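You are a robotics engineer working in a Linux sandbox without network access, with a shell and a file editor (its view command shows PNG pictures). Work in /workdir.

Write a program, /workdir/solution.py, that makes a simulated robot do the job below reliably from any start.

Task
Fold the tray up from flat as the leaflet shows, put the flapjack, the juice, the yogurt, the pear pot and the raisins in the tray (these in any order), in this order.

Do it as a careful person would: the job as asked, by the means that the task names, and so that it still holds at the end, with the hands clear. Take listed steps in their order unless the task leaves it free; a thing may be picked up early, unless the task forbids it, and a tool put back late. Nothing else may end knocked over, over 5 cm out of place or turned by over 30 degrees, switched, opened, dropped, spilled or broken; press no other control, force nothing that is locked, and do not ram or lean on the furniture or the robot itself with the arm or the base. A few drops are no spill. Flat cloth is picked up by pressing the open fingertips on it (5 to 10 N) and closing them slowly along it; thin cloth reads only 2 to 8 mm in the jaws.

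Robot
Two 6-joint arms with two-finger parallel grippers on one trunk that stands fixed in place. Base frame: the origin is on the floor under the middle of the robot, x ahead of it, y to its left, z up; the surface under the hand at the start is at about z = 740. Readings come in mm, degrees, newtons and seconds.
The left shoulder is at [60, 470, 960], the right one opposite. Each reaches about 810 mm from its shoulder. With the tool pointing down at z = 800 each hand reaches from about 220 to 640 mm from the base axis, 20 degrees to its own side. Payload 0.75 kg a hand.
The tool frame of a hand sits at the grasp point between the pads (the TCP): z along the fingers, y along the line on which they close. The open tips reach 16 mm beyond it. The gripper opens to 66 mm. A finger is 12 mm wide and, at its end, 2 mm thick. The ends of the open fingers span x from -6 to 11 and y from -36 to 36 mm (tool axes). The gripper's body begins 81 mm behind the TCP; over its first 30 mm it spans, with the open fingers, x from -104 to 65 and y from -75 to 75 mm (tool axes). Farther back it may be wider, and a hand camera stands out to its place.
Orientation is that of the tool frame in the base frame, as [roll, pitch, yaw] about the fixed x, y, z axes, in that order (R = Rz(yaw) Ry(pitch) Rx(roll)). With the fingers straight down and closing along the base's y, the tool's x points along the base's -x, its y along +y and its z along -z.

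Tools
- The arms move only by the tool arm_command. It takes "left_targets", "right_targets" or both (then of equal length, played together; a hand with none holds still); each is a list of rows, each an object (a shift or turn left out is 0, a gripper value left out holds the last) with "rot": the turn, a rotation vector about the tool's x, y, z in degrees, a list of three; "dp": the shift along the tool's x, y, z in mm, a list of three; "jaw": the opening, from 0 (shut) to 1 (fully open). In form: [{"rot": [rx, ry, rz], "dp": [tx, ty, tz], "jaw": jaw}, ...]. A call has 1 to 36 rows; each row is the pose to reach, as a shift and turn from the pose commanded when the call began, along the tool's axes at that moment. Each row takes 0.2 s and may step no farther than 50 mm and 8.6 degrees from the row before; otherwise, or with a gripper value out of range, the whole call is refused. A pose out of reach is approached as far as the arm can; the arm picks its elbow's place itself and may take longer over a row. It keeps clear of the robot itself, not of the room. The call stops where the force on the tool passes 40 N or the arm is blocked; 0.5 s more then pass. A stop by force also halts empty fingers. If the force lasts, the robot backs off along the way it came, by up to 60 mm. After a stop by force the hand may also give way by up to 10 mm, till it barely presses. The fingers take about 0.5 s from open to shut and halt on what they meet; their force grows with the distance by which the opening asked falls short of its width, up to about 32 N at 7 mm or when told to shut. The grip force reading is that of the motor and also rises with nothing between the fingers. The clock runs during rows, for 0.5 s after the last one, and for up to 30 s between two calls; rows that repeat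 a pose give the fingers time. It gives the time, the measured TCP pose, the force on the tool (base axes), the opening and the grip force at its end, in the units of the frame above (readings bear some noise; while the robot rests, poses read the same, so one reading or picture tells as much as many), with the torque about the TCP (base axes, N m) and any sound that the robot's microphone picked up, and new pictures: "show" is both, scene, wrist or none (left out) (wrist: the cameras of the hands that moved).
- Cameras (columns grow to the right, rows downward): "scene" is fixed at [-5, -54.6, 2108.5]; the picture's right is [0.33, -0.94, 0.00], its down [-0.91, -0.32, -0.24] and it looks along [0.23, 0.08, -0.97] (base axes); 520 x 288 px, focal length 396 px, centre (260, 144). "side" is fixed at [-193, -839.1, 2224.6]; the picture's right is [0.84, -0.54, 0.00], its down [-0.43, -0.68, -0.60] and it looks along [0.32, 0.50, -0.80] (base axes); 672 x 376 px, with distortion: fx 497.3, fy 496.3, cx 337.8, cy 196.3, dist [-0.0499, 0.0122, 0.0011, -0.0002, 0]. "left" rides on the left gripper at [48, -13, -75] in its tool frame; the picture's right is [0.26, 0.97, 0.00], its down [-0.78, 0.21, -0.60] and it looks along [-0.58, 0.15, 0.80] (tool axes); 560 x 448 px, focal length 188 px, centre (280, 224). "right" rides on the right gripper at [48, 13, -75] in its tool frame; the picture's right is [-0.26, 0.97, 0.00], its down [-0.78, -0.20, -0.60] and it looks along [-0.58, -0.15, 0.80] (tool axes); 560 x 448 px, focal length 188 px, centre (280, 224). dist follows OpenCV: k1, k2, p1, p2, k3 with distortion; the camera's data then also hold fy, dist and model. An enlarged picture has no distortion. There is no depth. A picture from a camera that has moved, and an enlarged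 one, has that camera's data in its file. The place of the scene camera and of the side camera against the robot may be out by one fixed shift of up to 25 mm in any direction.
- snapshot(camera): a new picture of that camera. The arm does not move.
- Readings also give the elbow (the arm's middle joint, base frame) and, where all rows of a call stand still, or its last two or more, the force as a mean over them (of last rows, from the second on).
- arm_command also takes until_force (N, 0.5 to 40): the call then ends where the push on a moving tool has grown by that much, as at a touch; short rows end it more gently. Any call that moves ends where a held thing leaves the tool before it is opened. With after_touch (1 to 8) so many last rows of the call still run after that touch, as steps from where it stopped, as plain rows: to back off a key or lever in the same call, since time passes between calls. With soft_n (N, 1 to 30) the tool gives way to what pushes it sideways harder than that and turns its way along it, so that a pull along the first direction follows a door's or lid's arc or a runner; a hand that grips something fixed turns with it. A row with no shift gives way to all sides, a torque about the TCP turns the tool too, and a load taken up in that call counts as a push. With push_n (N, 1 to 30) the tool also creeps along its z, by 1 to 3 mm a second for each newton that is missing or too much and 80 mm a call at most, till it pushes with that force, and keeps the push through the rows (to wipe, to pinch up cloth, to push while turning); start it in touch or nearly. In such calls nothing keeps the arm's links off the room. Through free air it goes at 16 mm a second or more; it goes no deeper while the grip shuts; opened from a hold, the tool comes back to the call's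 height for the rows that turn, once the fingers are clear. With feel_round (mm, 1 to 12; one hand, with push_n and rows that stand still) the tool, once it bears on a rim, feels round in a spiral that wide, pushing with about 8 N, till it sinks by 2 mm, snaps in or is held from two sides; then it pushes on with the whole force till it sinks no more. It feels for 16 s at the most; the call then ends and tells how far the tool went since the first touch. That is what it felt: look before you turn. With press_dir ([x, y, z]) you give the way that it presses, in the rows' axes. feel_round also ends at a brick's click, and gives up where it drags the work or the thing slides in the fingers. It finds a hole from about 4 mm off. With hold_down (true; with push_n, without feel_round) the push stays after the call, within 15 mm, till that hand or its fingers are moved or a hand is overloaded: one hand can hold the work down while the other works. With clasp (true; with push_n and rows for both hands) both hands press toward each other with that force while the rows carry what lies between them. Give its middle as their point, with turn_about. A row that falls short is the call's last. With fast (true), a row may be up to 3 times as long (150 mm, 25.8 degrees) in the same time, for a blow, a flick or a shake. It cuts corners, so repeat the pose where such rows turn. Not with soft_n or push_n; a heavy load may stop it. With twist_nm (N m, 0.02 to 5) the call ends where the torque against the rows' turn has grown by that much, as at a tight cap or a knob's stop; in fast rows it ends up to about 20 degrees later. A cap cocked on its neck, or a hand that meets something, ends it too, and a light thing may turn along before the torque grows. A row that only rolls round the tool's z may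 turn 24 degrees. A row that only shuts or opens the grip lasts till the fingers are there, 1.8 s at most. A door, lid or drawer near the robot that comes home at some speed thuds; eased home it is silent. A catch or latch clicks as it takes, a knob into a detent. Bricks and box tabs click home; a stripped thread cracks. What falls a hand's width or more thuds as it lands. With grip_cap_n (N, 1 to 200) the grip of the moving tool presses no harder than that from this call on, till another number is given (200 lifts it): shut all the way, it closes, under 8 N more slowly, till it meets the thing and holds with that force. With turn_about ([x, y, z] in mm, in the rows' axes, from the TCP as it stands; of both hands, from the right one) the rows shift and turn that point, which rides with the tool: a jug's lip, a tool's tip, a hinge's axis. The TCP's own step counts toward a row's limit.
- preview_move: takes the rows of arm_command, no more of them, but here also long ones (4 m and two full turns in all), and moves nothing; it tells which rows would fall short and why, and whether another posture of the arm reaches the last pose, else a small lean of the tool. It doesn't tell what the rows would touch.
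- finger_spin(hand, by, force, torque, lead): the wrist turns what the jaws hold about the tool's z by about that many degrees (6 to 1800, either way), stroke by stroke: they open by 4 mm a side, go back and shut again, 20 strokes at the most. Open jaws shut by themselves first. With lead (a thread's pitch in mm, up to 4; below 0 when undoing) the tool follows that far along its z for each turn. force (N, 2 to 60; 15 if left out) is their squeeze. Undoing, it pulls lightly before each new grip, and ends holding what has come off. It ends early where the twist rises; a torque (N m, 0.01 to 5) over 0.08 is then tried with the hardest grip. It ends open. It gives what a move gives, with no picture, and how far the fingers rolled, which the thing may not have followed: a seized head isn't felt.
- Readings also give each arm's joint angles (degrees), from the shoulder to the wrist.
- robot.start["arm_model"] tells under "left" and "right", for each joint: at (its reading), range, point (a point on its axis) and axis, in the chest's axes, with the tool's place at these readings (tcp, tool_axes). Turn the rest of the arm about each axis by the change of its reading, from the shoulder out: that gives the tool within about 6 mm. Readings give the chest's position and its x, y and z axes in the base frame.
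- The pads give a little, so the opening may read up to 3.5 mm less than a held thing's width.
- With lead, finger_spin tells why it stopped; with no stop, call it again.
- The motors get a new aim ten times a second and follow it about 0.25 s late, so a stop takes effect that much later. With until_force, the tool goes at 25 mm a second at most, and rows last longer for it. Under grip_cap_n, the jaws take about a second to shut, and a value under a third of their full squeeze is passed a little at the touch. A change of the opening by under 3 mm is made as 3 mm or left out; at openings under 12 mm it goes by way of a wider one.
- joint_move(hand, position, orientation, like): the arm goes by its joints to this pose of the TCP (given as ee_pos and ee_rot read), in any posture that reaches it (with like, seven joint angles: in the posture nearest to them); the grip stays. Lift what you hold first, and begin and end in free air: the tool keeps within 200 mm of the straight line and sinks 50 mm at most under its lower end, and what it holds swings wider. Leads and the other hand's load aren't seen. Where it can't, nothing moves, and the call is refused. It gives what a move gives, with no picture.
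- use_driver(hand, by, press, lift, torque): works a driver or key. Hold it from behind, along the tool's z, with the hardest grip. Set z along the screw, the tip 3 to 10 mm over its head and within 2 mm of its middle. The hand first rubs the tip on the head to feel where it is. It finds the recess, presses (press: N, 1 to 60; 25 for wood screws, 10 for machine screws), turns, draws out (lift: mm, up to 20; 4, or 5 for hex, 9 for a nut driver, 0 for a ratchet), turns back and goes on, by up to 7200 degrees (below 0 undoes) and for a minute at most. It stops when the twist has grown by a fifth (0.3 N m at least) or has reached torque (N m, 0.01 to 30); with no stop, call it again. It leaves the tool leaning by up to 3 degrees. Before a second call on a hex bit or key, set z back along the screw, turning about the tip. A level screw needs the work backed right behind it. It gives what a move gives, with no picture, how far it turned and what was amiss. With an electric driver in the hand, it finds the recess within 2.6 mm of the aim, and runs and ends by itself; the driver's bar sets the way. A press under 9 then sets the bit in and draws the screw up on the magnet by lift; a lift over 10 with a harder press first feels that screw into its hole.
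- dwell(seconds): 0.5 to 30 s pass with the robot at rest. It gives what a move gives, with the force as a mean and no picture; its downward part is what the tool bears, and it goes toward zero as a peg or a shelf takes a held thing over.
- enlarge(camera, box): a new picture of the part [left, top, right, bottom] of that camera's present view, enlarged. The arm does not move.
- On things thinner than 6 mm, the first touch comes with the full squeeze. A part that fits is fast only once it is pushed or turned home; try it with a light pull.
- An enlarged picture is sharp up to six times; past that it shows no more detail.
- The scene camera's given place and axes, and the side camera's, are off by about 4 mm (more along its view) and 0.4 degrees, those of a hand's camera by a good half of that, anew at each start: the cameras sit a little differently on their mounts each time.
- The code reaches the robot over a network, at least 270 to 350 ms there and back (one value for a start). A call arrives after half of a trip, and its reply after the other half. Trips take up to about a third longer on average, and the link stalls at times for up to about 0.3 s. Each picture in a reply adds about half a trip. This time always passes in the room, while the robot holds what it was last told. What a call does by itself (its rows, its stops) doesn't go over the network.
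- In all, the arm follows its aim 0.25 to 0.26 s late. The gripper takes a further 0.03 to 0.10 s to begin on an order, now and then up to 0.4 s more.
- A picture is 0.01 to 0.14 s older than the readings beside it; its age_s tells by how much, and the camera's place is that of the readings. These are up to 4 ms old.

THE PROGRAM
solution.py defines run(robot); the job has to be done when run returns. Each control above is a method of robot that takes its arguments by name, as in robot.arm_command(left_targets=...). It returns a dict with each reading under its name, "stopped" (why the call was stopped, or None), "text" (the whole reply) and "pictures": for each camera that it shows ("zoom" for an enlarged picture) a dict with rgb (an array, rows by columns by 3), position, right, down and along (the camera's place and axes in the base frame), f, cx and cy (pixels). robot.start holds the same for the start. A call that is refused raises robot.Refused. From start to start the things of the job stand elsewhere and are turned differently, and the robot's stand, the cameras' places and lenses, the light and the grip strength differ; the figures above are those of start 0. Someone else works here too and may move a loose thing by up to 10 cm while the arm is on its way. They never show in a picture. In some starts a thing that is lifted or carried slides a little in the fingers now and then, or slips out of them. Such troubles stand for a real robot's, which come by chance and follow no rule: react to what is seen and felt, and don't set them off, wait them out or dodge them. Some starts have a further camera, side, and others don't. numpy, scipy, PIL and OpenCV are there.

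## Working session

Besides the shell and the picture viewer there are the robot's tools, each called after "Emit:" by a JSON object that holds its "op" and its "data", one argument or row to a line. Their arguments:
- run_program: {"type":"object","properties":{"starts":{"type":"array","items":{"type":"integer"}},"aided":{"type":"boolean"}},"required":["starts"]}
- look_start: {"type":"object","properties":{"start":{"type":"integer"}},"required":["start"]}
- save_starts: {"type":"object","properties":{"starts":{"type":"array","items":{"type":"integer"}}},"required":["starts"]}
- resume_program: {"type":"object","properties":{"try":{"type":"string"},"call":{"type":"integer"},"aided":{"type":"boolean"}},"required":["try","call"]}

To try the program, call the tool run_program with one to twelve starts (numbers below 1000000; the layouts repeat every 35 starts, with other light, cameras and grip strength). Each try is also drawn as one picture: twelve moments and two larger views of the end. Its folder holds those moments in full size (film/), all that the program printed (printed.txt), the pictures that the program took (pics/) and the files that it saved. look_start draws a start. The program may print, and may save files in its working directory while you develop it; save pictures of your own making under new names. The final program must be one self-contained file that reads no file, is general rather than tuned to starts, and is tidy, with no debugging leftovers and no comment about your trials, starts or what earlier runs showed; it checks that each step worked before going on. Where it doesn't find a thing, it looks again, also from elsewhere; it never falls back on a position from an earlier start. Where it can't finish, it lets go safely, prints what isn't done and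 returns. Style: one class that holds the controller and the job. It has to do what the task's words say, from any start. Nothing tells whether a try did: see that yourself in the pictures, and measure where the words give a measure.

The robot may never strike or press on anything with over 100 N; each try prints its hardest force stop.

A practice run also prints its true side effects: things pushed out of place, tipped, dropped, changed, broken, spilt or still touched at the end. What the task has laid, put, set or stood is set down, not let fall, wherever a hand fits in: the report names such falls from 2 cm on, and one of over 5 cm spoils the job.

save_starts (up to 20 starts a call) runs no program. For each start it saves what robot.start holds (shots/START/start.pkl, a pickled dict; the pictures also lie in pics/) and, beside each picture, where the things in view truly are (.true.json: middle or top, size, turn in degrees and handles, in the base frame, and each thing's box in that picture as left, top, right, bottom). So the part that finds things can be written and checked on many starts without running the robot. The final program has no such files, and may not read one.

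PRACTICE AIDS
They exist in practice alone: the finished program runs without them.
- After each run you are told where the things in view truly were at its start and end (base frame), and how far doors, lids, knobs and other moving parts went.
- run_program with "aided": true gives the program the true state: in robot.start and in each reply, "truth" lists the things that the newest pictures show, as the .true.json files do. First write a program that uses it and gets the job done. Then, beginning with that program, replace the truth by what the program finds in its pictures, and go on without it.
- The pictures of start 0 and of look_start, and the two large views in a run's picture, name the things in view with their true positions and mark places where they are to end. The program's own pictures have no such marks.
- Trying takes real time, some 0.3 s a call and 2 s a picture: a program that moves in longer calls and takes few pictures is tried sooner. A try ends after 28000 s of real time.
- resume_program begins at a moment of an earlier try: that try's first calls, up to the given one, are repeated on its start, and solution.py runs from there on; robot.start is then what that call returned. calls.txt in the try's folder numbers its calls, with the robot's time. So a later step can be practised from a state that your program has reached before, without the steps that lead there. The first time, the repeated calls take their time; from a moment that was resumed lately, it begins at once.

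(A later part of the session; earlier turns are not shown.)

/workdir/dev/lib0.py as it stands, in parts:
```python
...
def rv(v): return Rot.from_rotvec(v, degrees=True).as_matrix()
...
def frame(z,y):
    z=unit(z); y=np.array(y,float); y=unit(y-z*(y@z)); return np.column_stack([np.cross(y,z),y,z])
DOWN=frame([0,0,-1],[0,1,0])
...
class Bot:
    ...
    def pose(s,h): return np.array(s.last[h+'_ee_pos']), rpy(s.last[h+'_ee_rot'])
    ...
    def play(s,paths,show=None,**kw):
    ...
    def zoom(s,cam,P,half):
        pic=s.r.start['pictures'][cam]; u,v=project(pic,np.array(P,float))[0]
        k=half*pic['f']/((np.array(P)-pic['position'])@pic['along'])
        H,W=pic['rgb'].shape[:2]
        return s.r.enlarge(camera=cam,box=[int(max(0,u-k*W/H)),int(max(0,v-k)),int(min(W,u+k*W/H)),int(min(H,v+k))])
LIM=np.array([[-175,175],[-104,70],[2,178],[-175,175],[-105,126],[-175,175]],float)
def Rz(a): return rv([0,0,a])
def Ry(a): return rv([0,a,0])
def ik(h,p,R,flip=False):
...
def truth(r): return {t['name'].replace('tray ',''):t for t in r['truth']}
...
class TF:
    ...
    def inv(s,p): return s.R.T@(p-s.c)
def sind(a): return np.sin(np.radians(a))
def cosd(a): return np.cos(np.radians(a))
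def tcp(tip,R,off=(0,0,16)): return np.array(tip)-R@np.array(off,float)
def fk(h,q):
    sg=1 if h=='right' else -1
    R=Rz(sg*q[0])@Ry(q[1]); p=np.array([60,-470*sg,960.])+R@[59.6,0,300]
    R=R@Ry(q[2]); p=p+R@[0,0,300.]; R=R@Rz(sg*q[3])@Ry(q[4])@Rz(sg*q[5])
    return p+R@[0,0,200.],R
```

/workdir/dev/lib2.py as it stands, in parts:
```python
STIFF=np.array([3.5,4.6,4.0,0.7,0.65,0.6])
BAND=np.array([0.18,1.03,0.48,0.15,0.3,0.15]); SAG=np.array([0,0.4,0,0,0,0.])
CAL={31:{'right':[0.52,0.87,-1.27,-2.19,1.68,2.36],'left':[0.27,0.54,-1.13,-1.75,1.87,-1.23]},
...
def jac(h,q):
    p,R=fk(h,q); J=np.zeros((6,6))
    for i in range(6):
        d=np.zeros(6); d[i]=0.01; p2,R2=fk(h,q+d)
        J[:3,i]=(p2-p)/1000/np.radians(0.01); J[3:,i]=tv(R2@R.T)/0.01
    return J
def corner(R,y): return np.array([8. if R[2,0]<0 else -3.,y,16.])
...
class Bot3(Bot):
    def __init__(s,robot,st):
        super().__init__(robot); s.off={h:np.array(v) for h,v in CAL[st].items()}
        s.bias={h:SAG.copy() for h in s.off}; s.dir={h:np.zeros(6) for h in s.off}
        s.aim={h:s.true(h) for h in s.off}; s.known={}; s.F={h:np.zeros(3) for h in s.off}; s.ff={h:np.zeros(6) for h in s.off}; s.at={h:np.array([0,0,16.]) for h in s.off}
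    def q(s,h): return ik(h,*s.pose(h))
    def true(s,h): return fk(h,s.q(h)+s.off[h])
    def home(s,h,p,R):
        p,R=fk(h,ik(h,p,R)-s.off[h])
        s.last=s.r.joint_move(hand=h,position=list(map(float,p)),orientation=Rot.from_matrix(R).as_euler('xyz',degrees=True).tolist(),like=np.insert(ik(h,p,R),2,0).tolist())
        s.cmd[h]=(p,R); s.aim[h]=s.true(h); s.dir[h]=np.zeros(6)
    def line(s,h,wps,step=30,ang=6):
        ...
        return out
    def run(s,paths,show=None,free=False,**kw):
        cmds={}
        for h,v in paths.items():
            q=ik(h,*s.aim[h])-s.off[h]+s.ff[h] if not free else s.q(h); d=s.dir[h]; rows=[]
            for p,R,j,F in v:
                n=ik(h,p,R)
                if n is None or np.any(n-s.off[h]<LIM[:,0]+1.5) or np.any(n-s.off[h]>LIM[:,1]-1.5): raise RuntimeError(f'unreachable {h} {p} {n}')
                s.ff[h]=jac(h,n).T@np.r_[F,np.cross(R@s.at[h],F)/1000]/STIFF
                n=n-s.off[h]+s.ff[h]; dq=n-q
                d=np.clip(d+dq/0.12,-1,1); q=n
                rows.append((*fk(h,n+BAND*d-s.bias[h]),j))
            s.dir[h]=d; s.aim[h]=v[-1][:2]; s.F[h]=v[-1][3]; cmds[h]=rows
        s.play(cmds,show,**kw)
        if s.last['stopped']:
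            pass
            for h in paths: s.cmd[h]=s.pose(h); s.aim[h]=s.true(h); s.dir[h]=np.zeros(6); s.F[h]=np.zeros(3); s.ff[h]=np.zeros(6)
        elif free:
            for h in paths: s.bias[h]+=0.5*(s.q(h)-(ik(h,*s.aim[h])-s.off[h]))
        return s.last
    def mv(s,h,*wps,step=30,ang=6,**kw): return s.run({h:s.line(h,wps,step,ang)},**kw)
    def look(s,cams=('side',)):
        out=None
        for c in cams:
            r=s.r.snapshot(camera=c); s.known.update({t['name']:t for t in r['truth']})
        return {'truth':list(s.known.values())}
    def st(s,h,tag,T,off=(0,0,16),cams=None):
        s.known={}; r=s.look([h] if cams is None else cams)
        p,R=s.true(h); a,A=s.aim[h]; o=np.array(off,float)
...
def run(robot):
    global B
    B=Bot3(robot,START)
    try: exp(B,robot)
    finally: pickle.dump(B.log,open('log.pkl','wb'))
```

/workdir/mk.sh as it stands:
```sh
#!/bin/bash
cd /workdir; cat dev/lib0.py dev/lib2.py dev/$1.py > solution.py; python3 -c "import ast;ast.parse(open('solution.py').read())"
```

```bash
cd /workdir && cat > dev/t8.py <<'E'
exec(open('dev/lib0.py').read()); exec(open('dev/lib2.py').read())
np.set_printoptions(precision=2)
def grav(h,q):
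    def U(q):
        sg=1 if h=='right' else -1
        R=Rz(sg*q[0])@Ry(q[1]); e=R@[59.6,0,300]; R=R@Ry(q[2]); w=e+R@[0,0,300.]; R=R@Rz(sg*q[3])@Ry(q[4])@Rz(sg*q[5])
        return 9.81e-3*(0.8*0.65*e[2]+0.75*(e[2]+0.5*(w[2]-e[2]))+1.0*(w+R@[-10,0,85.])[2])
    return np.array([(U(q+0.01*np.eye(6)[i])-U(q))/np.radians(0.01) for i in range(6)])
for st in (31,4):
    d=pickle.load(open(f'runs/011_start{st}/fr.pkl','rb'))
    for h in ('left','right'):
        rows=[]
        for a,e in zip(d,d[1:]):
            a=a[h]; e=e[h]
            if e['short']: continue
            q=ik(h,*e['pose']); q0=ik(h,*a['pose']); qs=[a['qs'][-1]]+list(e['qs'])
            rows.append((qs[-1]-q,np.sign(qs[-1]-qs[-2]),np.abs(q-q0),grav(h,q),np.abs(qs[-1]-qs[-2]),np.sign(q-q0)))
        E,D,Mv,G,V,D2=[np.array(x) for x in zip(*rows)]
        print(st,h)
        for j in range(6):
            ok=(Mv[:,j]>0.25)&(D[:,j]==D2[:,j])&(V[:,j]>0.15)
            A=np.c_[D[ok,j],np.ones(ok.sum())]; x=np.linalg.lstsq(A,E[ok,j],rcond=None)[0]; r1=np.std(A@x-E[ok,j])
            g=G[ok,j]-G[ok,j].mean()
            A=np.c_[A,g,D[ok,j]*g,D[ok,j]*np.minimum(V[ok,j],4)]; y=np.linalg.lstsq(A,E[ok,j],rcond=None)[0]
            print('  J',j+1,ok.sum(),x,round(r1,3),'|',y,round(np.std(A@y-E[ok,j]),3),'G',G[ok,j].mean().round(2),G[ok,j].std().round(2))
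E
python3 dev/t8.py
```

```text
31 left
  J 1 42 [0.15 0.09] 0.128 | [ 1.41e-01  8.45e-02 -6.78e+09  3.04e+09  1.12e-02] 0.127 G 0.0 0.0
  J 2 32 [0.98 0.08] 0.196 | [ 1.09  0.08  0.12 -0.08 -0.07] 0.134 G -6.47 0.78
  J 3 38 [ 0.41 -0.11] 0.202 | [ 0.42 -0.1  -0.24 -0.06  0.  ] 0.199 G -3.78 0.17
  J 4 40 [ 0.13 -0.4 ] 0.363 | [ 0.21 -0.4  -1.54 -0.11 -0.02] 0.31 G -0.07 0.13
  J 5 40 [0.32 0.08] 0.18 | [0.24 0.07 0.84 0.09 0.03] 0.142 G -0.07 0.13
  J 6 41 [0.22 0.28] 0.346 | [  0.05   0.26 -12.1   -1.89   0.06] 0.239 G -0.0 0.02
31 right
  J 1 42 [ 0.23 -0.03] 0.12 | [ 2.14e-01 -3.21e-02  4.26e+09  4.89e+08  1.01e-02] 0.119 G 0.0 0.0
  J 2 35 [ 1.05 -0.4 ] 0.241 | [ 1.05 -0.42  0.12 -0.1   0.01] 0.154 G -6.16 1.04
  J 3 40 [0.37 0.08] 0.247 | [ 0.27  0.08 -0.18 -0.28  0.06] 0.233 G -3.82 0.17
  J 4 39 [0.22 0.31] 0.183 | [0.1  0.29 0.07 0.15 0.07] 0.164 G -0.01 0.12
  J 5 39 [ 0.33 -0.19] 0.191 | [ 0.27 -0.2   0.05  0.08  0.04] 0.186 G -0.12 0.17
  J 6 42 [ 0.18 -0.21] 0.241 | [ 0.04 -0.24 -0.57  3.97  0.09] 0.209 G -0.01 0.02
4 left
  J 1 41 [0.15 0.04] 0.122 | [ 1.35e-01  4.29e-02 -2.52e+09 -5.44e+09  1.56e-02] 0.121 G 0.0 0.0
  J 2 32 [ 1.12 -0.25] 0.195 | [ 1.09 -0.27  0.13 -0.1   0.03] 0.132 G -6.5 0.78
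  J 3 38 [0.43 0.03] 0.216 | [ 0.29  0.01 -0.09  0.    0.1 ] 0.196 G -3.76 0.17
  J 4 42 [ 0.13 -0.24] 0.22 | [ 0.17 -0.24 -0.74  0.16 -0.01] 0.198 G -0.08 0.13
  J 5 40 [0.31 0.  ] 0.225 | [ 0.26 -0.02  0.63  0.28  0.01] 0.212 G -0.07 0.13
  J 6 42 [0.19 0.11] 0.215 | [ 0.1   0.1  -5.66  1.04  0.04] 0.179 G -0.0 0.02
4 right
  J 1 44 [ 0.18 -0.01] 0.118 | [ 2.02e-01 -3.70e-03 -1.60e+09 -7.56e+09 -1.46e-02] 0.115 G -0.0 0.0
  J 2 35 [ 0.97 -0.16] 0.231 | [ 0.95 -0.17  0.13 -0.08  0.03] 0.15 G -6.14 1.04
  J 3 39 [ 0.5  -0.06] 0.199 | [ 0.49 -0.06  0.3   0.05 -0.  ] 0.193 G -3.83 0.17
  J 4 38 [ 0.16 -0.07] 0.235 | [ 0.11 -0.09 -0.61  0.42  0.04] 0.217 G -0.0 0.12
  J 5 40 [ 0.31 -0.04] 0.204 | [ 0.2  -0.05 -0.35  0.09  0.07] 0.183 G -0.13 0.17
  J 6 42 [ 0.15 -0.01] 0.249 | [ 0.09 -0.03 -2.14  3.02  0.05] 0.236 G -0.01 0.02
```

```bash
cd /workdir && python3 - <<'E'
s=open('dev/lib2.py').read()
a=s.index("    def run(s,paths"); b=s.index("    def mv(s,h")
s=s[:a]+'''    def run(s,paths,show=None,free=False,**kw):
        cmds={}; q0={}
        for h,v in paths.items():
            q0[h]=s.q(h); q=q0[h].copy() if free else s.exp[h]; d=s.dir[h].copy(); rows=[]; mid=s.mid[h]; run=np.zeros(6)
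            for p,R,j,F in v:
                n=ik(h,p,R)
                if n is None or np.any(n-s.off[h]<LIM[:,0]+1.5) or np.any(n-s.off[h]>LIM[:,1]-1.5): raise RuntimeError(f'unreachable {h} {p} {n}')
                ff=jac(h,n).T@np.r_[F,np.cross(R@s.at[h],F)/1000]/STIFF
                n=n-s.off[h]+ff; dq=n-q
                go=(dq*d>0)|(np.abs(dq)>TURN)
                nd=np.where(go,np.sign(dq),d); run=np.where(nd==d,run,0)+np.where(go,np.abs(dq),0); d=nd; q=np.where(go,n,q)
                rows.append((*fk(h,q+mid+BAND*d),j))
            s.dir[h]=d; s.exp[h]=q; s.aim[h]=v[-1][:2]; s.F[h]=v[-1][3]; cmds[h]=rows
        s.play(cmds,show,**kw)
        if s.last['stopped']:
            for h in paths: s.cmd[h]=s.pose(h); s.aim[h]=s.true(h); s.dir[h]=np.zeros(6); s.F[h]=np.zeros(3); s.exp[h]=s.q(h)
        elif free:
            for h in paths:
                q=s.q(h); s.mid[h]=s.mid[h]+s.gain*(s.exp[h]-q)*(s.dir[h]!=0); s.exp[h]=q
        return s.last
    def miss(s,h):
        p,R=s.true(h); a,A=s.aim[h]; return p+R@s.at[h]-a-A@s.at[h]
    def settle(s,h,tol=0.8,n=3):
        for i in range(n):
            if np.linalg.norm(s.miss(h))<tol: break
            s.mv(h,(None,),free=True)
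'''+s[b:]
s=s.replace("s.ff={h:np.zeros(6) for h in s.off};","s.mid={h:-SAG.copy() for h in s.off}; s.exp={h:s.q(h) for h in s.off}; s.gain=0.8;")
s=s.replace("s.cmd[h]=(p,R); s.aim[h]=s.true(h); s.dir[h]=np.zeros(6)","s.cmd[h]=(p,R); s.aim[h]=s.true(h); s.dir[h]=np.zeros(6); s.exp[h]=s.q(h)")
s="TURN=np.array([.08,.08,.1,.2,.2,.4])\n"+s
open('dev/lib2.py','w').write(s)
E
cat > dev/e15.py <<'E'
START=31
def exp(b,robot):
    np.set_printoptions(precision=2); rng=np.random.default_rng(0)
    b.home('left',[350,250,950],DOWN); b.home('right',[400,-200,950],DOWN)
    for i in range(8):
        tg={h:(np.array([rng.uniform(300,480),sg*rng.uniform(170,220),880]),rv([rng.uniform(-10,10),rng.uniform(-10,10),rng.uniform(-30,30)])@DOWN) for h,sg in (('left',1),('right',-1))}
        out={h:[] for h in tg}
        for k,dz in enumerate((30,0,0,0,0,-8)):
            b.run({h:b.line(h,[(p+[0,0,dz],R)],step=30 if k==0 else 10) for h,(p,R) in tg.items()},free=True)
            for h in tg:
                out[h].append(np.linalg.norm(b.miss(h)))
                if i<3 and h=='right': print('   ',k,'dq',b.q(h)+b.off[h]-ik(h,*b.aim[h]),'lead',ik(h,*b.cmd[h])-b.q(h),b.dir[h].astype(int))
        print(i,np.array(out['left']),np.array(out['right']))
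E
./mk.sh e15
```

```text
(no output)
```

Emit:
{"op": "run_program", "data": {
  "starts": [31],
  "aided": true
}}

```text
start 31: the program ran to its end; ended at 67 s after 50 calls; force stops 0; side effects: none; picture: runs/024_start31/film.png
truly, at the start (base frame, mm): tray middle [396.0, -55.0, 741.0], turned -91.0 degrees; flapjack middle [475.0, -439.0, 751.0], turned 65.0 degrees; tray inside top [400.0, -55.0, 743.0], turned -91.0 degrees; juice middle [430.0, 334.0, 792.0], turned 59.0 degrees; yogurt middle [352.0, -473.0, 783.0], turned -104.0 degrees; pear pot middle [301.0, -353.0, 764.0], turned -169.0 degrees; raisins middle [366.0, 260.0, 776.0], turned 171.0 degrees; tray left outer wall middle [399.0, 85.0, 741.0], turned to 0.0 degrees (shut 90.0, open 0.0); tray right inner wall middle [392.0, -254.0, 741.0], turned to 0.0 degrees (shut 90.0, open 0.0); tray left front ear middle [297.0, 91.0, 741.0], turned to 0.0 degrees (shut 90.0, open 0.0); tray left wall top middle [399.0, 115.0, 741.0], turned to 0.0 degrees (shut 90.0, open 0.0); tray right wall top middle [392.0, -225.0, 741.0], turned to 0.0 degrees (shut 90.0, open 0.0); tray front wall middle [293.0, -53.0, 741.0], turned to 0.0 degrees (shut 90.0, open 0.0); tray left inner wall middle [400.0, 144.0, 741.0], turned to 0.0 degrees (shut 90.0, open 0.0); tray right outer wall middle [393.0, -195.0, 741.0], turned to 0.0 degrees (shut 90.0, open 0.0); tray right front ear middle [291.0, -198.0, 741.0], turned to 0.0 degrees (shut 90.0, open 0.0)
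truly, at the end (base frame, mm): tray middle [396.0, -55.0, 741.0], turned -91.0 degrees; flapjack middle [475.0, -439.0, 751.0], turned 65.0 degrees; tray inside top [400.0, -55.0, 743.0], turned -91.0 degrees; juice middle [430.0, 334.0, 792.0], turned 59.0 degrees; yogurt middle [352.0, -473.0, 783.0], turned -104.0 degrees; pear pot middle [301.0, -353.0, 764.0], turned -169.0 degrees; raisins middle [366.0, 260.0, 776.0], turned 171.0 degrees; tray right outer wall middle [393.0, -195.0, 741.0], turned to 0.0 degrees (shut 90.0, open 0.0); tray right wall top middle [392.0, -225.0, 741.0], turned to 0.0 degrees (shut 90.0, open 0.0); tray right inner wall middle [392.0, -254.0, 741.0], turned to 0.0 degrees (shut 90.0, open 0.0); tray left inner wall middle [400.0, 144.0, 741.0], turned to 0.0 degrees (shut 90.0, open 0.0); tray right front ear middle [291.0, -198.0, 741.0], turned to 0.0 degrees (shut 90.0, open 0.0); tray left wall top middle [399.0, 115.0, 741.0], turned to 0.0 degrees (shut 90.0, open 0.0); tray right back ear middle [495.0, -202.0, 741.0], turned to 0.0 degrees (shut 90.0, open 0.0); tray left outer wall middle [399.0, 85.0, 741.0], turned to 0.0 degrees (shut 90.0, open 0.0); tray left back ear middle [500.0, 87.0, 741.0], turned to 0.0 degrees (shut 90.0, open 0.0)
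truly, parts that move: tray left outer wall turns from 90 (shut) to 0 (open) degrees: 0 at the start, 0 to 0 on the way, 0 at the end; tray right inner wall turns from 90 (shut) to 0 (open) degrees: 0 at the start, 0 to 0 on the way, 0 at the end; tray left front ear turns from 90 (shut) to 0 (open) degrees: 0 at the start, 0 to 0 on the way, 0 at the end; tray left wall top turns from 90 (shut) to 0 (open) degrees: 0 at the start, 0 to 0 on the way, 0 at the end; tray right wall top turns from 90 (shut) to 0 (open) degrees: 0 at the start, 0 to 0 on the way, 0 at the end; tray front wall turns from 90 (shut) to 0 (open) degrees: 0 at the start, 0 to 0 on the way, 0 at the end; tray left inner wall turns from 90 (shut) to 0 (open) degrees: 0 at the start, 0 to 0 on the way, 0 at the end; tray right outer wall turns from 90 (shut) to 0 (open) degrees: 0 at the start, 0 to 0 on the way, 0 at the end
 [-0.05  0.72  0.47  0.03 -0.37 -0.09] lead [-0.13 -0.09 -0.95  0.12 -0.09 -0.06] [-1  1 -1  1 -1 -1]
    1 dq [-0.18  0.19  0.32  0.07 -0.11  0.03] lead [-0.01 -0.14 -0.21  0.05 -0.02 -0.11] [-1  1  1  1 -1 -1]
    2 dq [-0.12  0.15 -0.35  0.12 -0.19 -0.15] lead [ 0.44 -2.31 -0.76  0.02  0.04  0.05] [ 1 -1 -1  1 -1 -1]
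    3 dq [ 0.09  0.23  0.12  0.17 -0.12 -0.25] lead [ 0.33 -2.51  0.   -0.02 -0.04  0.12] [ 1 -1  1  1 -1 -1]
    4 dq [ 0.13  0.24 -0.14  0.26 -0.17 -0.25] lead [-0.14 -2.7  -0.79 -0.1   0.02  0.09] [-1 -1 -1  1 -1 -1]
    5 dq [ 0.04 -0.37  0.36 -0.27  0.25 -0.02] lead [-0.16 -0.22 -0.21 -0.12 -0.24 -0.02] [-1  1  1 -1 -1 -1]
0 [7.93 3.65 0.85 1.84 2.   1.34] [8.66 3.82 2.57 2.89 2.57 2.76]
    0 dq [-0.49  0.05 -0.73  0.24  0.26 -0.8 ] lead [ 0.7  -2.41  0.59 -0.41 -0.45  1.1 ] [ 1 -1  1 -1 -1  1]
    1 dq [ 0.35 -0.19  0.35 -0.35 -0.05  0.83] lead [ 0.25 -0.15  0.09 -0.01 -0.35  0.11] [ 1  1  1 -1 -1  1]
    2 dq [-0.03 -0.04  0.2   0.11 -0.56  0.05] lead [-0.01 -0.14 -1.    0.11  0.16 -0.07] [-1  1 -1  1 -1 -1]
    3 dq [-0.08  0.05 -0.08  0.15  0.04 -0.01] lead [ 0.03 -0.2  -0.88  0.09  0.62 -0.05] [-1  1 -1  1  1 -1]
    4 dq [ 0.31  0.09 -0.15  0.15  0.21  0.08] lead [ 0.07 -0.24 -0.82  0.1   0.45 -0.15] [ 1  1 -1  1  1 -1]
    5 dq [-0.06 -0.27  0.24  0.11 -0.03 -0.22] lead [-0.16  0.04 -0.12 -0.31 -0.08  0.08] [-1  1  1 -1 -1 -1]
1 [0.56 1.5  1.4  1.35 2.26 1.81] [5.24 2.17 1.03 0.27 2.46 1.22]
    0 dq [ 0.26  0.03 -0.03 -0.14 -0.04  0.61] lead [-0.43 -0.04 -1.    0.15  0.56 -0.57] [-1  1 -1  1  1 -1]
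    1 dq [-0.16  0.11  0.02 -0.03  0.13 -0.32] lead [-0.22 -0.15 -0.07  0.15 -0.18 -0.13] [-1  1  1  1 -1 -1]
    2 dq [-0.05  0.11  0.07  0.04 -0.08 -0.59] lead [ 0.15 -2.29 -0.11  0.11 -0.08  0.08] [ 1 -1  1  1 -1 -1]
    3 dq [-0.09 -0.07  0.06  0.08 -0.1  -0.24] lead [ 0.23 -2.2  -0.09  0.07 -0.08  0.57] [ 1 -1  1  1 -1  1]
    4 dq [ 0.03 -0.13  0.1   0.09 -0.12  0.38] lead [ 0.18 -2.16 -0.13  0.07 -0.06  0.14] [ 1 -1  1  1 -1  1]
    5 dq [ 0.01 -0.25  0.27  0.02 -0.11 -0.16] lead [ 0.21  0.14 -0.39  0.05  0.04  0.07] [ 1  1  1  1 -1 -1]
2 [1.85 1.76 1.68 4.43 1.11 3.12] [1.29 1.6  1.09 0.5  0.66 1.06]
3 [2.03 1.36 3.18 1.42 1.85 0.57] [1.41 1.34 2.22 1.24 1.1  2.18]
4 [1.18 1.43 1.57 2.35 1.13 2.11] [1.02 2.51 3.02 1.98 1.8  4.88]
5 [2.06 1.15 1.63 1.01 0.88 1.47] [2.55 1.84 1.1  1.13 1.17 1.1 ]
6 [2.89 3.33 2.25 1.83 0.59 1.28] [2.22 2.85 1.39 2.36 2.17 1.11]
7 [1.53 1.08 2.62 2.62 2.27 1.25] [1.47 1.32 0.48 1.4  1.57 1.98]
```

```bash
cd /workdir && sed -i 's/SAG=np.array(\[0,0.4,0,0,0,0.\])/SAG=np.array([0,1.0,0.3,0,0,0.])/; s/s.gain=0.8/s.gain=0.5/' dev/lib2.py && cat >> dev/lib2.py <<'E'
def brief(tag,h,T,*names):
    b=B; r=b.r.snapshot(camera=h); t=truth(r); p,R=b.true(h); o=b.at[h]
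    print(tag,'tip',T.inv(p+R@o),'err',T.R.T@b.miss(h),'F',T.R.T@b.last[h+'_ft_force'],'M',np.round(100*T.R.T@b.last[h+'_wrist_torque']).astype(int),'w',b.last[h+'_grip_width'],[t.get(n,{}).get('now') for n in names],t.get('tray',{}).get('centre'),t.get('tray',{}).get('yaw'))
    return t
def best(h,p,R):
    return min((R,R@Rz(180)),key=lambda R:abs(ik(h,p,R)[5]))
def hold(T,x,y,f=16):
    b=B; RL=best('left',T(x,y,20),frame(T.v(sind(35),0,-cosd(35)),T.v(0,1,0))); ol=corner(RL,0); b.at['left']=ol
    b.mv('left',(tcp(T(x,y,40),RL,ol),RL,1),free=True); b.mv('left',(tcp(T(x,y,10),RL,ol),),step=10,free=True)
    b.mv('left',(tcp(T(x,y,3),RL,ol),),(None,None,None,[0,0,-f]),step=3)
E
cat > dev/e16.py <<'E'
START=31
def exp(b,robot):
    T=TF(robot.start); h='right'
    b.home('left',T(-60,0,200),DOWN); b.home(h,T(174,-60,200),DOWN); hold(T,0,-30)
    def lift(name,piv,out,L,N,angs):
        T=TF(robot.snapshot(camera='right')); out=T.v(*out); piv=T(*piv); up=np.array([0,0,1.]); ax=np.cross(out,up)
        R0=best(h,piv+L*out,frame(-up-0.06*out,out)); sg=np.sign(R0[:,1]@out); o=np.array([2.5,33*sg,16]); b.at[h]=o
        b.mv(h,(b.aim[h][0]+[0,0,40],),(tcp(piv+(L+8)*out+80*up,R0,o),R0,1),(tcp(piv+(L+8)*out+12*up,R0,o),),free=True)
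        b.mv(h,(tcp(piv+(L+8)*out+4*up,R0,o),),free=True)
        b.mv(h,(tcp(piv+(L+5)*out-2*up,R0,o),),step=3); brief('down',h,T,name)
        b.mv(h,(tcp(piv+L*out-2*up,R0,o),),(None,None,None,-N*out),step=3); brief('in',h,T,name)
        last=0
        for a in angs:
            def at(k):
                D=rv(ax*k); R=rv(ax*min(k,30))@R0
                return tcp(piv+D@(L*out-1.5*up),R,o),R,1,-N*D@out
            b.mv(h,*[at(k) for k in np.linspace(last,a,4)[1:]]); t=brief(a,h,T,name); last=a
            if a>=8 and t[name]['now']<1: break
        b.mv(h,(None,None,None,[0,0,0]),(b.aim[h][0]+15*out+[0,0,20],)); brief('rel',h,T,name)
    lift('right front ear',(110,-97,1.4),(1,0,0),72.5,4,(3,8,16,30,45))
    lift('right outer wall',(113.2,0,1.4),(1,0,0),111.3,5,(2,4,8,16,30,45))
    lift('front wall',(80,-76.5,1.4),(0,-1,0),53.3,7,(4,8,16,30,45))
E
./mk.sh e16
```

```text
(no output)
```

Emit:
{"op": "run_program", "data": {
  "starts": [31],
  "aided": true
}}

```text
start 31: the program ran to its end; ended at 70 s after 56 calls; force stops 0; side effects: togo is still touched; picture: runs/025_start31/film.png
truly, at the start (base frame, mm): tray middle [396.0, -55.0, 741.0], turned -91.0 degrees; flapjack middle [475.0, -439.0, 751.0], turned 65.0 degrees; tray inside top [400.0, -55.0, 743.0], turned -91.0 degrees; juice middle [430.0, 334.0, 792.0], turned 59.0 degrees; yogurt middle [352.0, -473.0, 783.0], turned -104.0 degrees; pear pot middle [301.0, -353.0, 764.0], turned -169.0 degrees; raisins middle [366.0, 260.0, 776.0], turned 171.0 degrees; tray left outer wall middle [399.0, 85.0, 741.0], turned to 0.0 degrees (shut 90.0, open 0.0); tray right inner wall middle [392.0, -254.0, 741.0], turned to 0.0 degrees (shut 90.0, open 0.0); tray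 left front ear middle [297.0, 91.0, 741.0], turned to 0.0 degrees (shut 90.0, open 0.0); tray left wall top middle [399.0, 115.0, 741.0], turned to 0.0 degrees (shut 90.0, open 0.0); tray right wall top middle [392.0, -225.0, 741.0], turned to 0.0 degrees (shut 90.0, open 0.0); tray front wall middle [293.0, -53.0, 741.0], turned to 0.0 degrees (shut 90.0, open 0.0); tray left inner wall middle [400.0, 144.0, 741.0], turned to 0.0 degrees (shut 90.0, open 0.0); tray right outer wall middle [393.0, -195.0, 741.0], turned to 0.0 degrees (shut 90.0, open 0.0); tray right front ear middle [291.0, -198.0, 741.0], turned to 0.0 degrees (shut 90.0, open 0.0)
truly, at the end (base frame, mm): tray middle [396.0, -54.0, 741.0], turned -91.0 degrees; flapjack middle [475.0, -439.0, 751.0], turned 65.0 degrees; tray inside top [400.0, -54.0, 743.0], turned -91.0 degrees; juice middle [430.0, 334.0, 792.0], turned 59.0 degrees; yogurt middle [352.0, -473.0, 783.0], turned -104.0 degrees; pear pot middle [301.0, -353.0, 764.0], turned -169.0 degrees; raisins middle [366.0, 260.0, 776.0], turned 171.0 degrees; tray right front ear middle [293.0, -195.0, 752.0], turned to 17.0 degrees (shut 90.0, open 0.0); tray front wall middle [293.0, -53.0, 741.0], turned to 0.0 degrees (shut 90.0, open 0.0); tray right outer wall middle [394.0, -194.0, 742.0], turned to 0.9 degrees (shut 90.0, open 0.0); tray back wall middle [499.0, -55.0, 742.0], turned to 0.0 degrees (shut 90.0, open 0.0); tray left outer wall middle [398.0, 86.0, 742.0], turned to 0.0 degrees (shut 90.0, open 0.0); tray right wall top middle [394.0, -224.0, 742.0], turned to -1.0 degrees (shut 90.0, open 0.0); tray left front ear middle [296.0, 92.0, 742.0], turned to 0.0 degrees (shut 90.0, open 0.0); tray right inner wall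 middle [394.0, -253.0, 742.0], turned to -0.8 degrees (shut 90.0, open 0.0); tray left wall top middle [399.0, 116.0, 742.0], turned to -0.0 degrees (shut 90.0, open 0.0)
truly, parts that move: tray left outer wall turns from 90 (shut) to 0 (open) degrees: 0 at the start, 0 to 0 on the way, 0 at the end; tray right inner wall turns from 90 (shut) to 0 (open) degrees: 0 at the start, -0.8 to 8.4 on the way, -0.8 at the end; tray left front ear turns from 90 (shut) to 0 (open) degrees: 0 at the start, 0 to 0 on the way, 0 at the end; tray left wall top turns from 90 (shut) to 0 (open) degrees: 0 at the start, 0 to 0 on the way, -0 at the end; tray right wall top turns from 90 (shut) to 0 (open) degrees: 0 at the start, -1 to 9 on the way, -1 at the end; tray front wall turns from 90 (shut) to 0 (open) degrees: 0 at the start, 0 to 0.2 on the way, 0 at the end; tray left inner wall turns from 90 (shut) to 0 (open) degrees: 0 at the start, 0 to 0 on the way, 0 at the end; tray right outer wall turns from 90 (shut) to 0 (open) degrees: 0 at the start, 0 to 6.9 on the way, 0.9 at the end
18   1] w 66.0 [0.0] [396.0, -55.0, 741.0] -91.0
in tip [179.7 -96.2   0.6] err [-2.8  0.8  1.2] F [ 6.4 -3.1 -1.6] M [-28 -24  -8] w 66.0 [0.0] [396.0, -55.0, 741.0] -91.0
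3 tip [179.7 -96.3   2. ] err [-2.8  0.7 -1.7] F [ 9.3 -5.   0.9] M [ 5  4 -6] w 66.0 [1.4] [396.0, -55.0, 741.0] -91.0
8 tip [179.4 -96.4   7.7] err [-2.7  0.6 -2.3] F [ 9.2 -4.1  0.9] M [ 5  5 -2] w 66.0 [6.4] [396.0, -55.0, 741.0] -91.0
16 tip [177.5 -96.5  18.1] err [-2.6  0.5 -1.8] F [ 9.3 -2.9  1.9] M [ 3  8 -3] w 66.0 [14.5] [396.0, -55.0, 741.0] -91.0
30 tip [172.  -96.9  33.2] err [-1.6  0.1 -3.2] F [10.1 -3.4  3.4] M [2 5 0] w 66.0 [27.7] [396.0, -55.0, 741.0] -91.0
45 tip [161.4 -96.9  48.4] err [-0.9  0.1 -3.2] F [ 5.8 -1.9  0.7] M [ 4 -6 -2] w 66.0 [42.1] [396.0, -55.0, 741.0] -91.0
rel tip [177.6 -97.6  68.7] err [ 0.3 -0.6 -2.9] F [-3.7  1.6 -1.6] M [ 5 15 -3] w 66.0 [17.0] [396.0, -55.0, 741.0] -91.0
down tip [227.6   2.4  -0.3] err [-1.9  2.4  0.3] F [ 2.7 -3.2  1.8] M [-15  -9   1] w 66.0 [0.0] [396.0, -55.0, 741.0] -91.0
in tip [223.4   2.8  -0.3] err [-1.1  2.8  0.3] F [ 9.6 -4.2 -1.2] M [-21 -22   1] w 66.0 [0.1] [396.0, -55.0, 741.0] -91.0
2 tip [223.2   2.8   3. ] err [-1.3  2.8 -0.8] F [ 6.2 -0.1 -2.3] M [13 -3  3] w 66.0 [1.8] [396.0, -54.0, 741.0] -91.0
4 tip [223.1   2.7   6.8] err [-1.2  2.7 -0.8] F [ 9.9 -4.4  1.8] M [10 -1 -5] w 66.0 [2.5] [396.0, -54.0, 741.0] -91.0
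8 tip [222.3   2.7  13.8] err [-1.3  2.7 -1.6] F [11.4 -5.   2.1] M [ 9  1 -7] w 66.0 [3.9] [396.0, -54.0, 741.0] -91.0
16 tip [218.6   2.6  28.4] err [-2.   2.6 -2.3] F [10.5 -4.7  2.6] M [9 1 3] w 66.0 [6.9] [396.0, -54.0, 741.0] -91.0
30 tip [202.9   0.9  52.4] err [-7.5  0.9 -3.4] F [ 2.9 -3.8  1.4] M [ 6 12  7] w 66.0 [0.9] [396.0, -54.0, 741.0] -91.0
rel tip [223.7  -0.4  73.5] err [-1.7 -0.4 -2.3] F [-3.4  4.2 -2. ] M [ 8 16 -1] w 66.0 [0.9] [396.0, -54.0, 741.0] -91.0
down tip [  77.4 -134.8    0.3] err [-2.6  0.   0.9] F [ 2.9 -1.7  3. ] M [-10 -15  -4] w 66.0 [0.1] [396.0, -54.0, 741.0] -91.0
in tip [  75.  -118.2    3.6] err [-5.  11.6  4.2] F [ 0.1 -0.1 -2.7] M [-11 -13  -1] w 66.0 [-0.0] [396.0, -54.0, 741.0] -91.0
4 tip [  76.4 -118.1    5.2] err [-3.6 11.7  1.5] F [ 3.8 -2.7  0.9] M [10 11  1] w 66.0 [-0.0] [396.0, -54.0, 741.0] -91.0
8 tip [  77.  -117.1    9.1] err [-3.  12.4  1.7] F [ 3.9 -2.7  1. ] M [10 11 -2] w 66.0 [-0.0] [396.0, -54.0, 741.0] -91.0
rel tip [  80.  -144.3   25.5] err [-0.   0.2 -1.8] F [-2.8  2.8 -3.3] M [10  9  0] w 66.0 [0.0] [396.0, -54.0, 741.0] -91.0
```

```bash
cd /workdir && cat >> dev/lib2.py <<'E'
UP=np.array([0,0,1.])
def lift(h,name,piv,out,L,N,angs,gain=1.0,cap=30):
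    b=B; T=TF(b.r.snapshot(camera=h)); out=T.v(*out); piv=T(*piv); up=UP; ax=np.cross(out,up)
    R0=best(h,piv+L*out,frame(-up-0.06*out,out)); sg=np.sign(R0[:,1]@out); o=np.array([2.5,33*sg,16]); b.at[h]=o
    b.mv(h,(b.aim[h][0]+[0,0,30],),(tcp(piv+(L+8)*out+80*up,R0,o),R0,1),(tcp(piv+(L+8)*out+12*up,R0,o),),free=True)
    b.mv(h,(tcp(piv+(L+8)*out+4*up,R0,o),),free=True)
    b.mv(h,(tcp(piv+(L+6)*out-3.5*up,R0,o),),(tcp(piv+L*out-3.5*up,R0,o),),(None,None,None,-N*out),step=3); brief('in',h,T,name)
    last=0
    for a in angs:
        def at(k):
            D=rv(ax*k); R=rv(ax*min(k*gain,cap))@R0
            return tcp(piv+D@(L*out-1.5*up),R,o),R,1,-N*D@out
        b.mv(h,*[at(k) for k in np.linspace(last,a,max(2,int((a-last)/4)+1))[1:]]); t=brief(a,h,T,name); last=a
    b.mv(h,(None,None,None,[0,0,0]),(b.aim[h][0]+15*out+[0,0,20],)); return brief('rel',h,T,name)
E
cat > dev/e17.py <<'E'
START=31
def exp(b,robot):
    T=TF(robot.start); h='right'; N=('back wall','right back ear')
    b.home('left',T(-60,0,200),DOWN); b.home(h,T(174,60,200),DOWN); hold(T,10,-25)
    t=lift(h,'right back ear',(110,97,1.4),(1,0,0),72.5,4,(45,))
    if t['right back ear']['now']<8: return
    T=TF(robot.snapshot(camera='right')); off=np.array((2.5,0,16)); b.at[h]=off
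    R1=frame([0,0,-1],T.v(-sind(2.5),-cosd(2.5),0))
    b.mv(h,(tcp(T(150,101.5,60),R1,off),R1),(tcp(T(150,101.5,30),R1,off),R1),free=True); b.mv(h,(tcp(T(150,101.5,4.5),R1,off),R1),step=6); brief('deep',h,T,*N)
    b.mv(h,(None,None,0),(None,None,0),(None,None,0)); brief('shut',h,T,*N)
    p0,Q0=b.aim[h]
    def rot(a):
        D=rv(T.v(a,0,0)); pw=T(0,76.5,1.4); return pw+D@(p0-pw),D@Q0
    for a in (10,20,30,40,50):
        b.mv(h,rot(a),ang=3); brief('rot%d'%a,h,T,*N)
        if b.last['stopped']: return
    b.mv(h,(None,None,54/66),(None,None,54/66)); brief('open',h,T,*N)
    b.mv(h,rot(20),(rot(20)[0]+[0,0,70],)); t=brief('up',h,T,*N)
    if t['back wall']['now']<6: return
    R1=frame(T.v(-0.36,-0.15,-1),T.v(0,-1,0)); o=np.array([2.5,-33,16]); b.at[h]=o
    def arc(a):
        e=np.array([76.5+53.3*cosd(a)+1.5*sind(a),1.4+53.3*sind(a)-1.5*cosd(a)])
        f=np.array([76.5+41*cosd(a)+1.5*sind(a),1.4+41*sind(a)-1.5*cosd(a)])
        y,z=e-[2,12] if a<80 else f
        return tcp(T(80,y,max(z,3)),R1,o),R1,1
    b.mv(h,(tcp(T(80,145,80),R1,o),R1,1),(tcp(T(80,140,6),R1,o),),free=True); brief('ready',h,T,*N)
    last=20
    for a in (60,90,120,140,155):
        b.mv(h,*[arc(k) for k in np.linspace(last,a,8)],step=15); brief('push%d'%a,h,T,*N)
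        if a==90: robot.dwell(seconds=20)
        back=max(20,0.55*a-22)
        b.mv(h,*[arc(k) for k in np.linspace(a,back,8)],step=15); brief('rel',h,T,*N); last=back
    robot.dwell(seconds=10); brief('later',h,T,*N)
    b.zoom('side',T(0,0,30),250);b.zoom('scene',T(0,0,30),250)
E
./mk.sh e17
```

```text
(no output)
```

Emit:
{"op": "run_program", "data": {
  "starts": [31],
  "aided": true
}}

```text
start 31: the program ran to its end; ended at 117 s after 61 calls; force stops 0; side effects: togo is still touched; picture: runs/026_start31/film.png
truly, at the start (base frame, mm): tray middle [396.0, -55.0, 741.0], turned -91.0 degrees; flapjack middle [475.0, -439.0, 751.0], turned 65.0 degrees; tray inside top [400.0, -55.0, 743.0], turned -91.0 degrees; juice middle [430.0, 334.0, 792.0], turned 59.0 degrees; yogurt middle [352.0, -473.0, 783.0], turned -104.0 degrees; pear pot middle [301.0, -353.0, 764.0], turned -169.0 degrees; raisins middle [366.0, 260.0, 776.0], turned 171.0 degrees; tray left outer wall middle [399.0, 85.0, 741.0], turned to 0.0 degrees (shut 90.0, open 0.0); tray right inner wall middle [392.0, -254.0, 741.0], turned to 0.0 degrees (shut 90.0, open 0.0); tray left front ear middle [297.0, 91.0, 741.0], turned to 0.0 degrees (shut 90.0, open 0.0); tray left wall top middle [399.0, 115.0, 741.0], turned to 0.0 degrees (shut 90.0, open 0.0); tray right wall top middle [392.0, -225.0, 741.0], turned to 0.0 degrees (shut 90.0, open 0.0); tray front wall middle [293.0, -53.0, 741.0], turned to 0.0 degrees (shut 90.0, open 0.0); tray left inner wall middle [400.0, 144.0, 741.0], turned to 0.0 degrees (shut 90.0, open 0.0); tray right outer wall middle [393.0, -195.0, 741.0], turned to 0.0 degrees (shut 90.0, open 0.0); tray right front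 ear middle [291.0, -198.0, 741.0], turned to 0.0 degrees (shut 90.0, open 0.0)
truly, at the end (base frame, mm): tray middle [384.0, -56.0, 741.0], turned -96.0 degrees; flapjack middle [475.0, -439.0, 751.0], turned 65.0 degrees; tray inside top [388.0, -56.0, 743.0], turned -96.0 degrees; juice middle [430.0, 334.0, 792.0], turned 59.0 degrees; yogurt middle [352.0, -473.0, 783.0], turned -104.0 degrees; pear pot middle [301.0, -353.0, 764.0], turned -169.0 degrees; raisins middle [366.0, 260.0, 776.0], turned 171.0 degrees; tray right back ear middle [452.0, -206.0, 768.0], turned to 16.8 degrees (shut 90.0, open 0.0); tray back wall middle [475.0, -65.0, 763.0], turned to 55.0 degrees (shut 90.0, open 0.0); tray front wall middle [281.0, -45.0, 742.0], turned to 0.0 degrees (shut 90.0, open 0.0); tray right outer wall middle [370.0, -195.0, 742.0], turned to 0.0 degrees (shut 90.0, open 0.0); tray right wall top middle [367.0, -225.0, 742.0], turned to -0.3 degrees (shut 90.0, open 0.0); tray left outer wall middle [398.0, 83.0, 742.0], turned to 0.1 degrees (shut 90.0, open 0.0); tray right front ear middle [268.0, -189.0, 742.0], turned to 0.0 degrees (shut 90.0, open 0.0); tray right inner wall middle [364.0, -254.0, 742.0], turned to 0.3 degrees (shut 90.0, open 0.0); tray left front ear middle [297.0, 98.0, 742.0], turned to 0.1 degrees (shut 90.0, open 0.0)
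truly, parts that move: tray left outer wall turns from 90 (shut) to 0 (open) degrees: 0 at the start, 0 to 0.1 on the way, 0.1 at the end; tray right inner wall turns from 90 (shut) to 0 (open) degrees: 0 at the start, 0 to 0.3 on the way, 0.3 at the end; tray left front ear turns from 90 (shut) to 0 (open) degrees: 0 at the start, 0 to 0.1 on the way, 0.1 at the end; tray left wall top turns from 90 (shut) to 0 (open) degrees: 0 at the start, 0 to 0 on the way, -0 at the end; tray right wall top turns from 90 (shut) to 0 (open) degrees: 0 at the start, -0.3 to 0.6 on the way, -0.3 at the end; tray front wall turns from 90 (shut) to 0 (open) degrees: 0 at the start, 0 to 0 on the way, 0 at the end; tray left inner wall turns from 90 (shut) to 0 (open) degrees: 0 at the start, 0 to 0 on the way, 0 at the end; tray right outer wall turns from 90 (shut) to 0 (open) degrees: 0 at the start, 0 to 0.1 on the way, 0 at the end
0, -52.0, 741.0] -91.0
rot10 tip [150.5 101.1   6.3] err [ 0.5  0.5 -2.5] F [-3.8  6.  -0.9] M [-35  -9   4] w 43.6 [10.1, 14.8] [394.0, -52.0, 741.0] -91.0
rot20 tip [150.5 100.   10.5] err [ 0.5  1.1 -2.4] F [-3.2  5.6 -2. ] M [-39 -16   5] w 43.6 [20.1, 14.7] [394.0, -52.0, 741.0] -91.0
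rot30 tip [150.1  98.3  15.2] err [ 0.1  1.7 -1.4] F [-3.3  5.9 -1.9] M [-30 -13 -12] w 43.6 [30.2, 14.8] [394.0, -52.0, 741.0] -91.0
rot40 tip [150.   95.5  18.9] err [ 0.   1.8 -0.9] F [-0.8  3.9 -1.7] M [-24  -1   2] w 43.6 [40.0, 15.4] [393.0, -52.0, 741.0] -91.0
rot50 tip [149.7  91.4  22.2] err [-0.3  1.2 -0.3] F [-0.8  0.8  0.8] M [-41   7   2] w 43.6 [49.7, 15.4] [393.0, -52.0, 741.0] -91.0
open tip [149.7  92.8  24.6] err [-0.3  2.6  2.1] F [-0.4  2.4  4.6] M [-8  4 10] w 53.0 [21.7, 17.2] [393.0, -52.0, 741.0] -91.0
up tip [147.5  99.5  80.2] err [-2.5  0.5 -2.6] F [-0.5 -0.1 -2.4] M [13  8  4] w 53.6 [21.7, 17.2] [393.0, -52.0, 741.0] -91.0
ready tip [ 79.5 139.6   5. ] err [-0.5 -0.4 -1. ] F [-0.7  0.2  2.2] M [-7 -6  6] w 63.6 [21.7, 17.2] [393.0, -52.0, 741.0] -91.0
push60 tip [ 82.  104.6  28.7] err [ 2.   2.1 -6.1] F [-4.8 10.  -4.6] M [-18  -7  13] w 64.4 [55.4, 17.2] [393.0, -52.0, 741.0] -91.0
rel tip [ 79.4 125.    7.6] err [-0.6 -0.1  1.4] F [ 3.  -4.4  1.4] M [-15   1   8] w 63.6 [26.8, 17.2] [393.0, -52.0, 741.0] -91.0
push90 tip [83.  82.2 36.8] err [ 3.   4.2 -5.6] F [-4.   9.8 -5.9] M [-9 -1  7] w 64.4 [82.8, 17.2] [393.0, -52.0, 741.0] -91.0
rel tip [ 80.5 122.7  13.3] err [0.5 0.2 0.6] F [ 2.4 -5.3  1.2] M [12  7 -8] w 63.6 [47.8, 17.2] [393.0, -52.0, 741.0] -92.0
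push120 tip [86.  66.8 39.7] err [6.  9.5 2. ] F [-2.5 11.2 -2.2] M [6 5 3] w 64.7 [95.6, 17.1] [389.0, -53.0, 741.0] -93.0
rel tip [ 80.7 114.6  24.8] err [ 0.7  0.7 -0.5] F [ 1.6 -5.1  1.5] M [  7   4 -11] w 63.6 [52.2, 17.1] [389.0, -53.0, 741.0] -93.0
push140 tip [83.2 62.7 39.4] err [ 3.2 16.6 10.5] F [-3.9 14.8  1.1] M [19 -9  7] w 65.1 [95.7, 17.1] [387.0, -55.0, 741.0] -94.0
rel tip [ 81.1 107.2  32.7] err [1.1 0.9 0.5] F [ 2.6 -5.7  1.5] M [13  4 -7] w 63.6 [54.1, 17.0] [386.0, -55.0, 741.0] -95.0
push155 tip [81.4 62.5 36.3] err [ 1.4 22.5 16.2] F [-2.1 14.7  9.4] M [44 -3  2] w 65.5 [95.9, 16.9] [386.0, -55.0, 741.0] -95.0
rel tip [79.4 99.3 37.2] err [-0.6 -0.5  0.8] F [ 2.7 -4.4  0.8] M [12  6 -7] w 63.6 [55.0, 16.8] [384.0, -56.0, 741.0] -96.0
later tip [79.4 99.3 37.2] err [-0.6 -0.5  0.8] F [ 2.7 -4.4  0.8] M [12  6 -7] w 63.6 [55.0, 16.8] [384.0, -56.0, 741.0] -96.0
```

```bash
cd /workdir && cat $(ls -d runs/* | tail -1)/printed.txt | head -8
```

```text
in tip [181.3 100.4  -0.5] err [-1.2  3.4  1.6] F [ 6.5 -2.4 -0.9] M [-16 -25   4] w 66.0 [0.1] [394.0, -52.0, 741.0] -91.0
45 tip [162.6  99.4  48.6] err [ 0.3  2.4 -3. ] F [ 8.7 -3.7  3.8] M [12 -4  7] w 66.0 [43.4] [394.0, -52.0, 741.0] -91.0
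rel tip [175.9  94.3  64.4] err [-1.4 -2.7 -7.3] F [-5.2  6.4 -1.3] M [-11  -4  -7] w 66.0 [17.9] [394.0, -52.0, 741.0] -91.0
deep tip [149.8 101.1   3.8] err [-0.2 -0.4 -0.7] F [-0.7  0.1  1.4] M [-15  -4  -3] w 66.0 [0.2, 17.9] [394.0, -52.0, 741.0] -91.0
shut tip [150.3 101.4   3.5] err [ 0.3 -0.1 -1. ] F [ 0.6 -2.1  3.2] M [-9  6  0] w 43.6 [0.4, 17.5] [394.0, -52.0, 741.0] -91.0
rot10 tip [150.5 101.1   6.3] err [ 0.5  0.5 -2.5] F [-3.8  6.  -0.9] M [-35  -9   4] w 43.6 [10.1, 14.8] [394.0, -52.0, 741.0] -91.0
rot20 tip [150.5 100.   10.5] err [ 0.5  1.1 -2.4] F [-3.2  5.6 -2. ] M [-39 -16   5] w 43.6 [20.1, 14.7] [394.0, -52.0, 741.0] -91.0
rot30 tip [150.1  98.3  15.2] err [ 0.1  1.7 -1.4] F [-3.3  5.9 -1.9] M [-30 -13 -12] w 43.6 [30.2, 14.8] [394.0, -52.0, 741.0] -91.0
```

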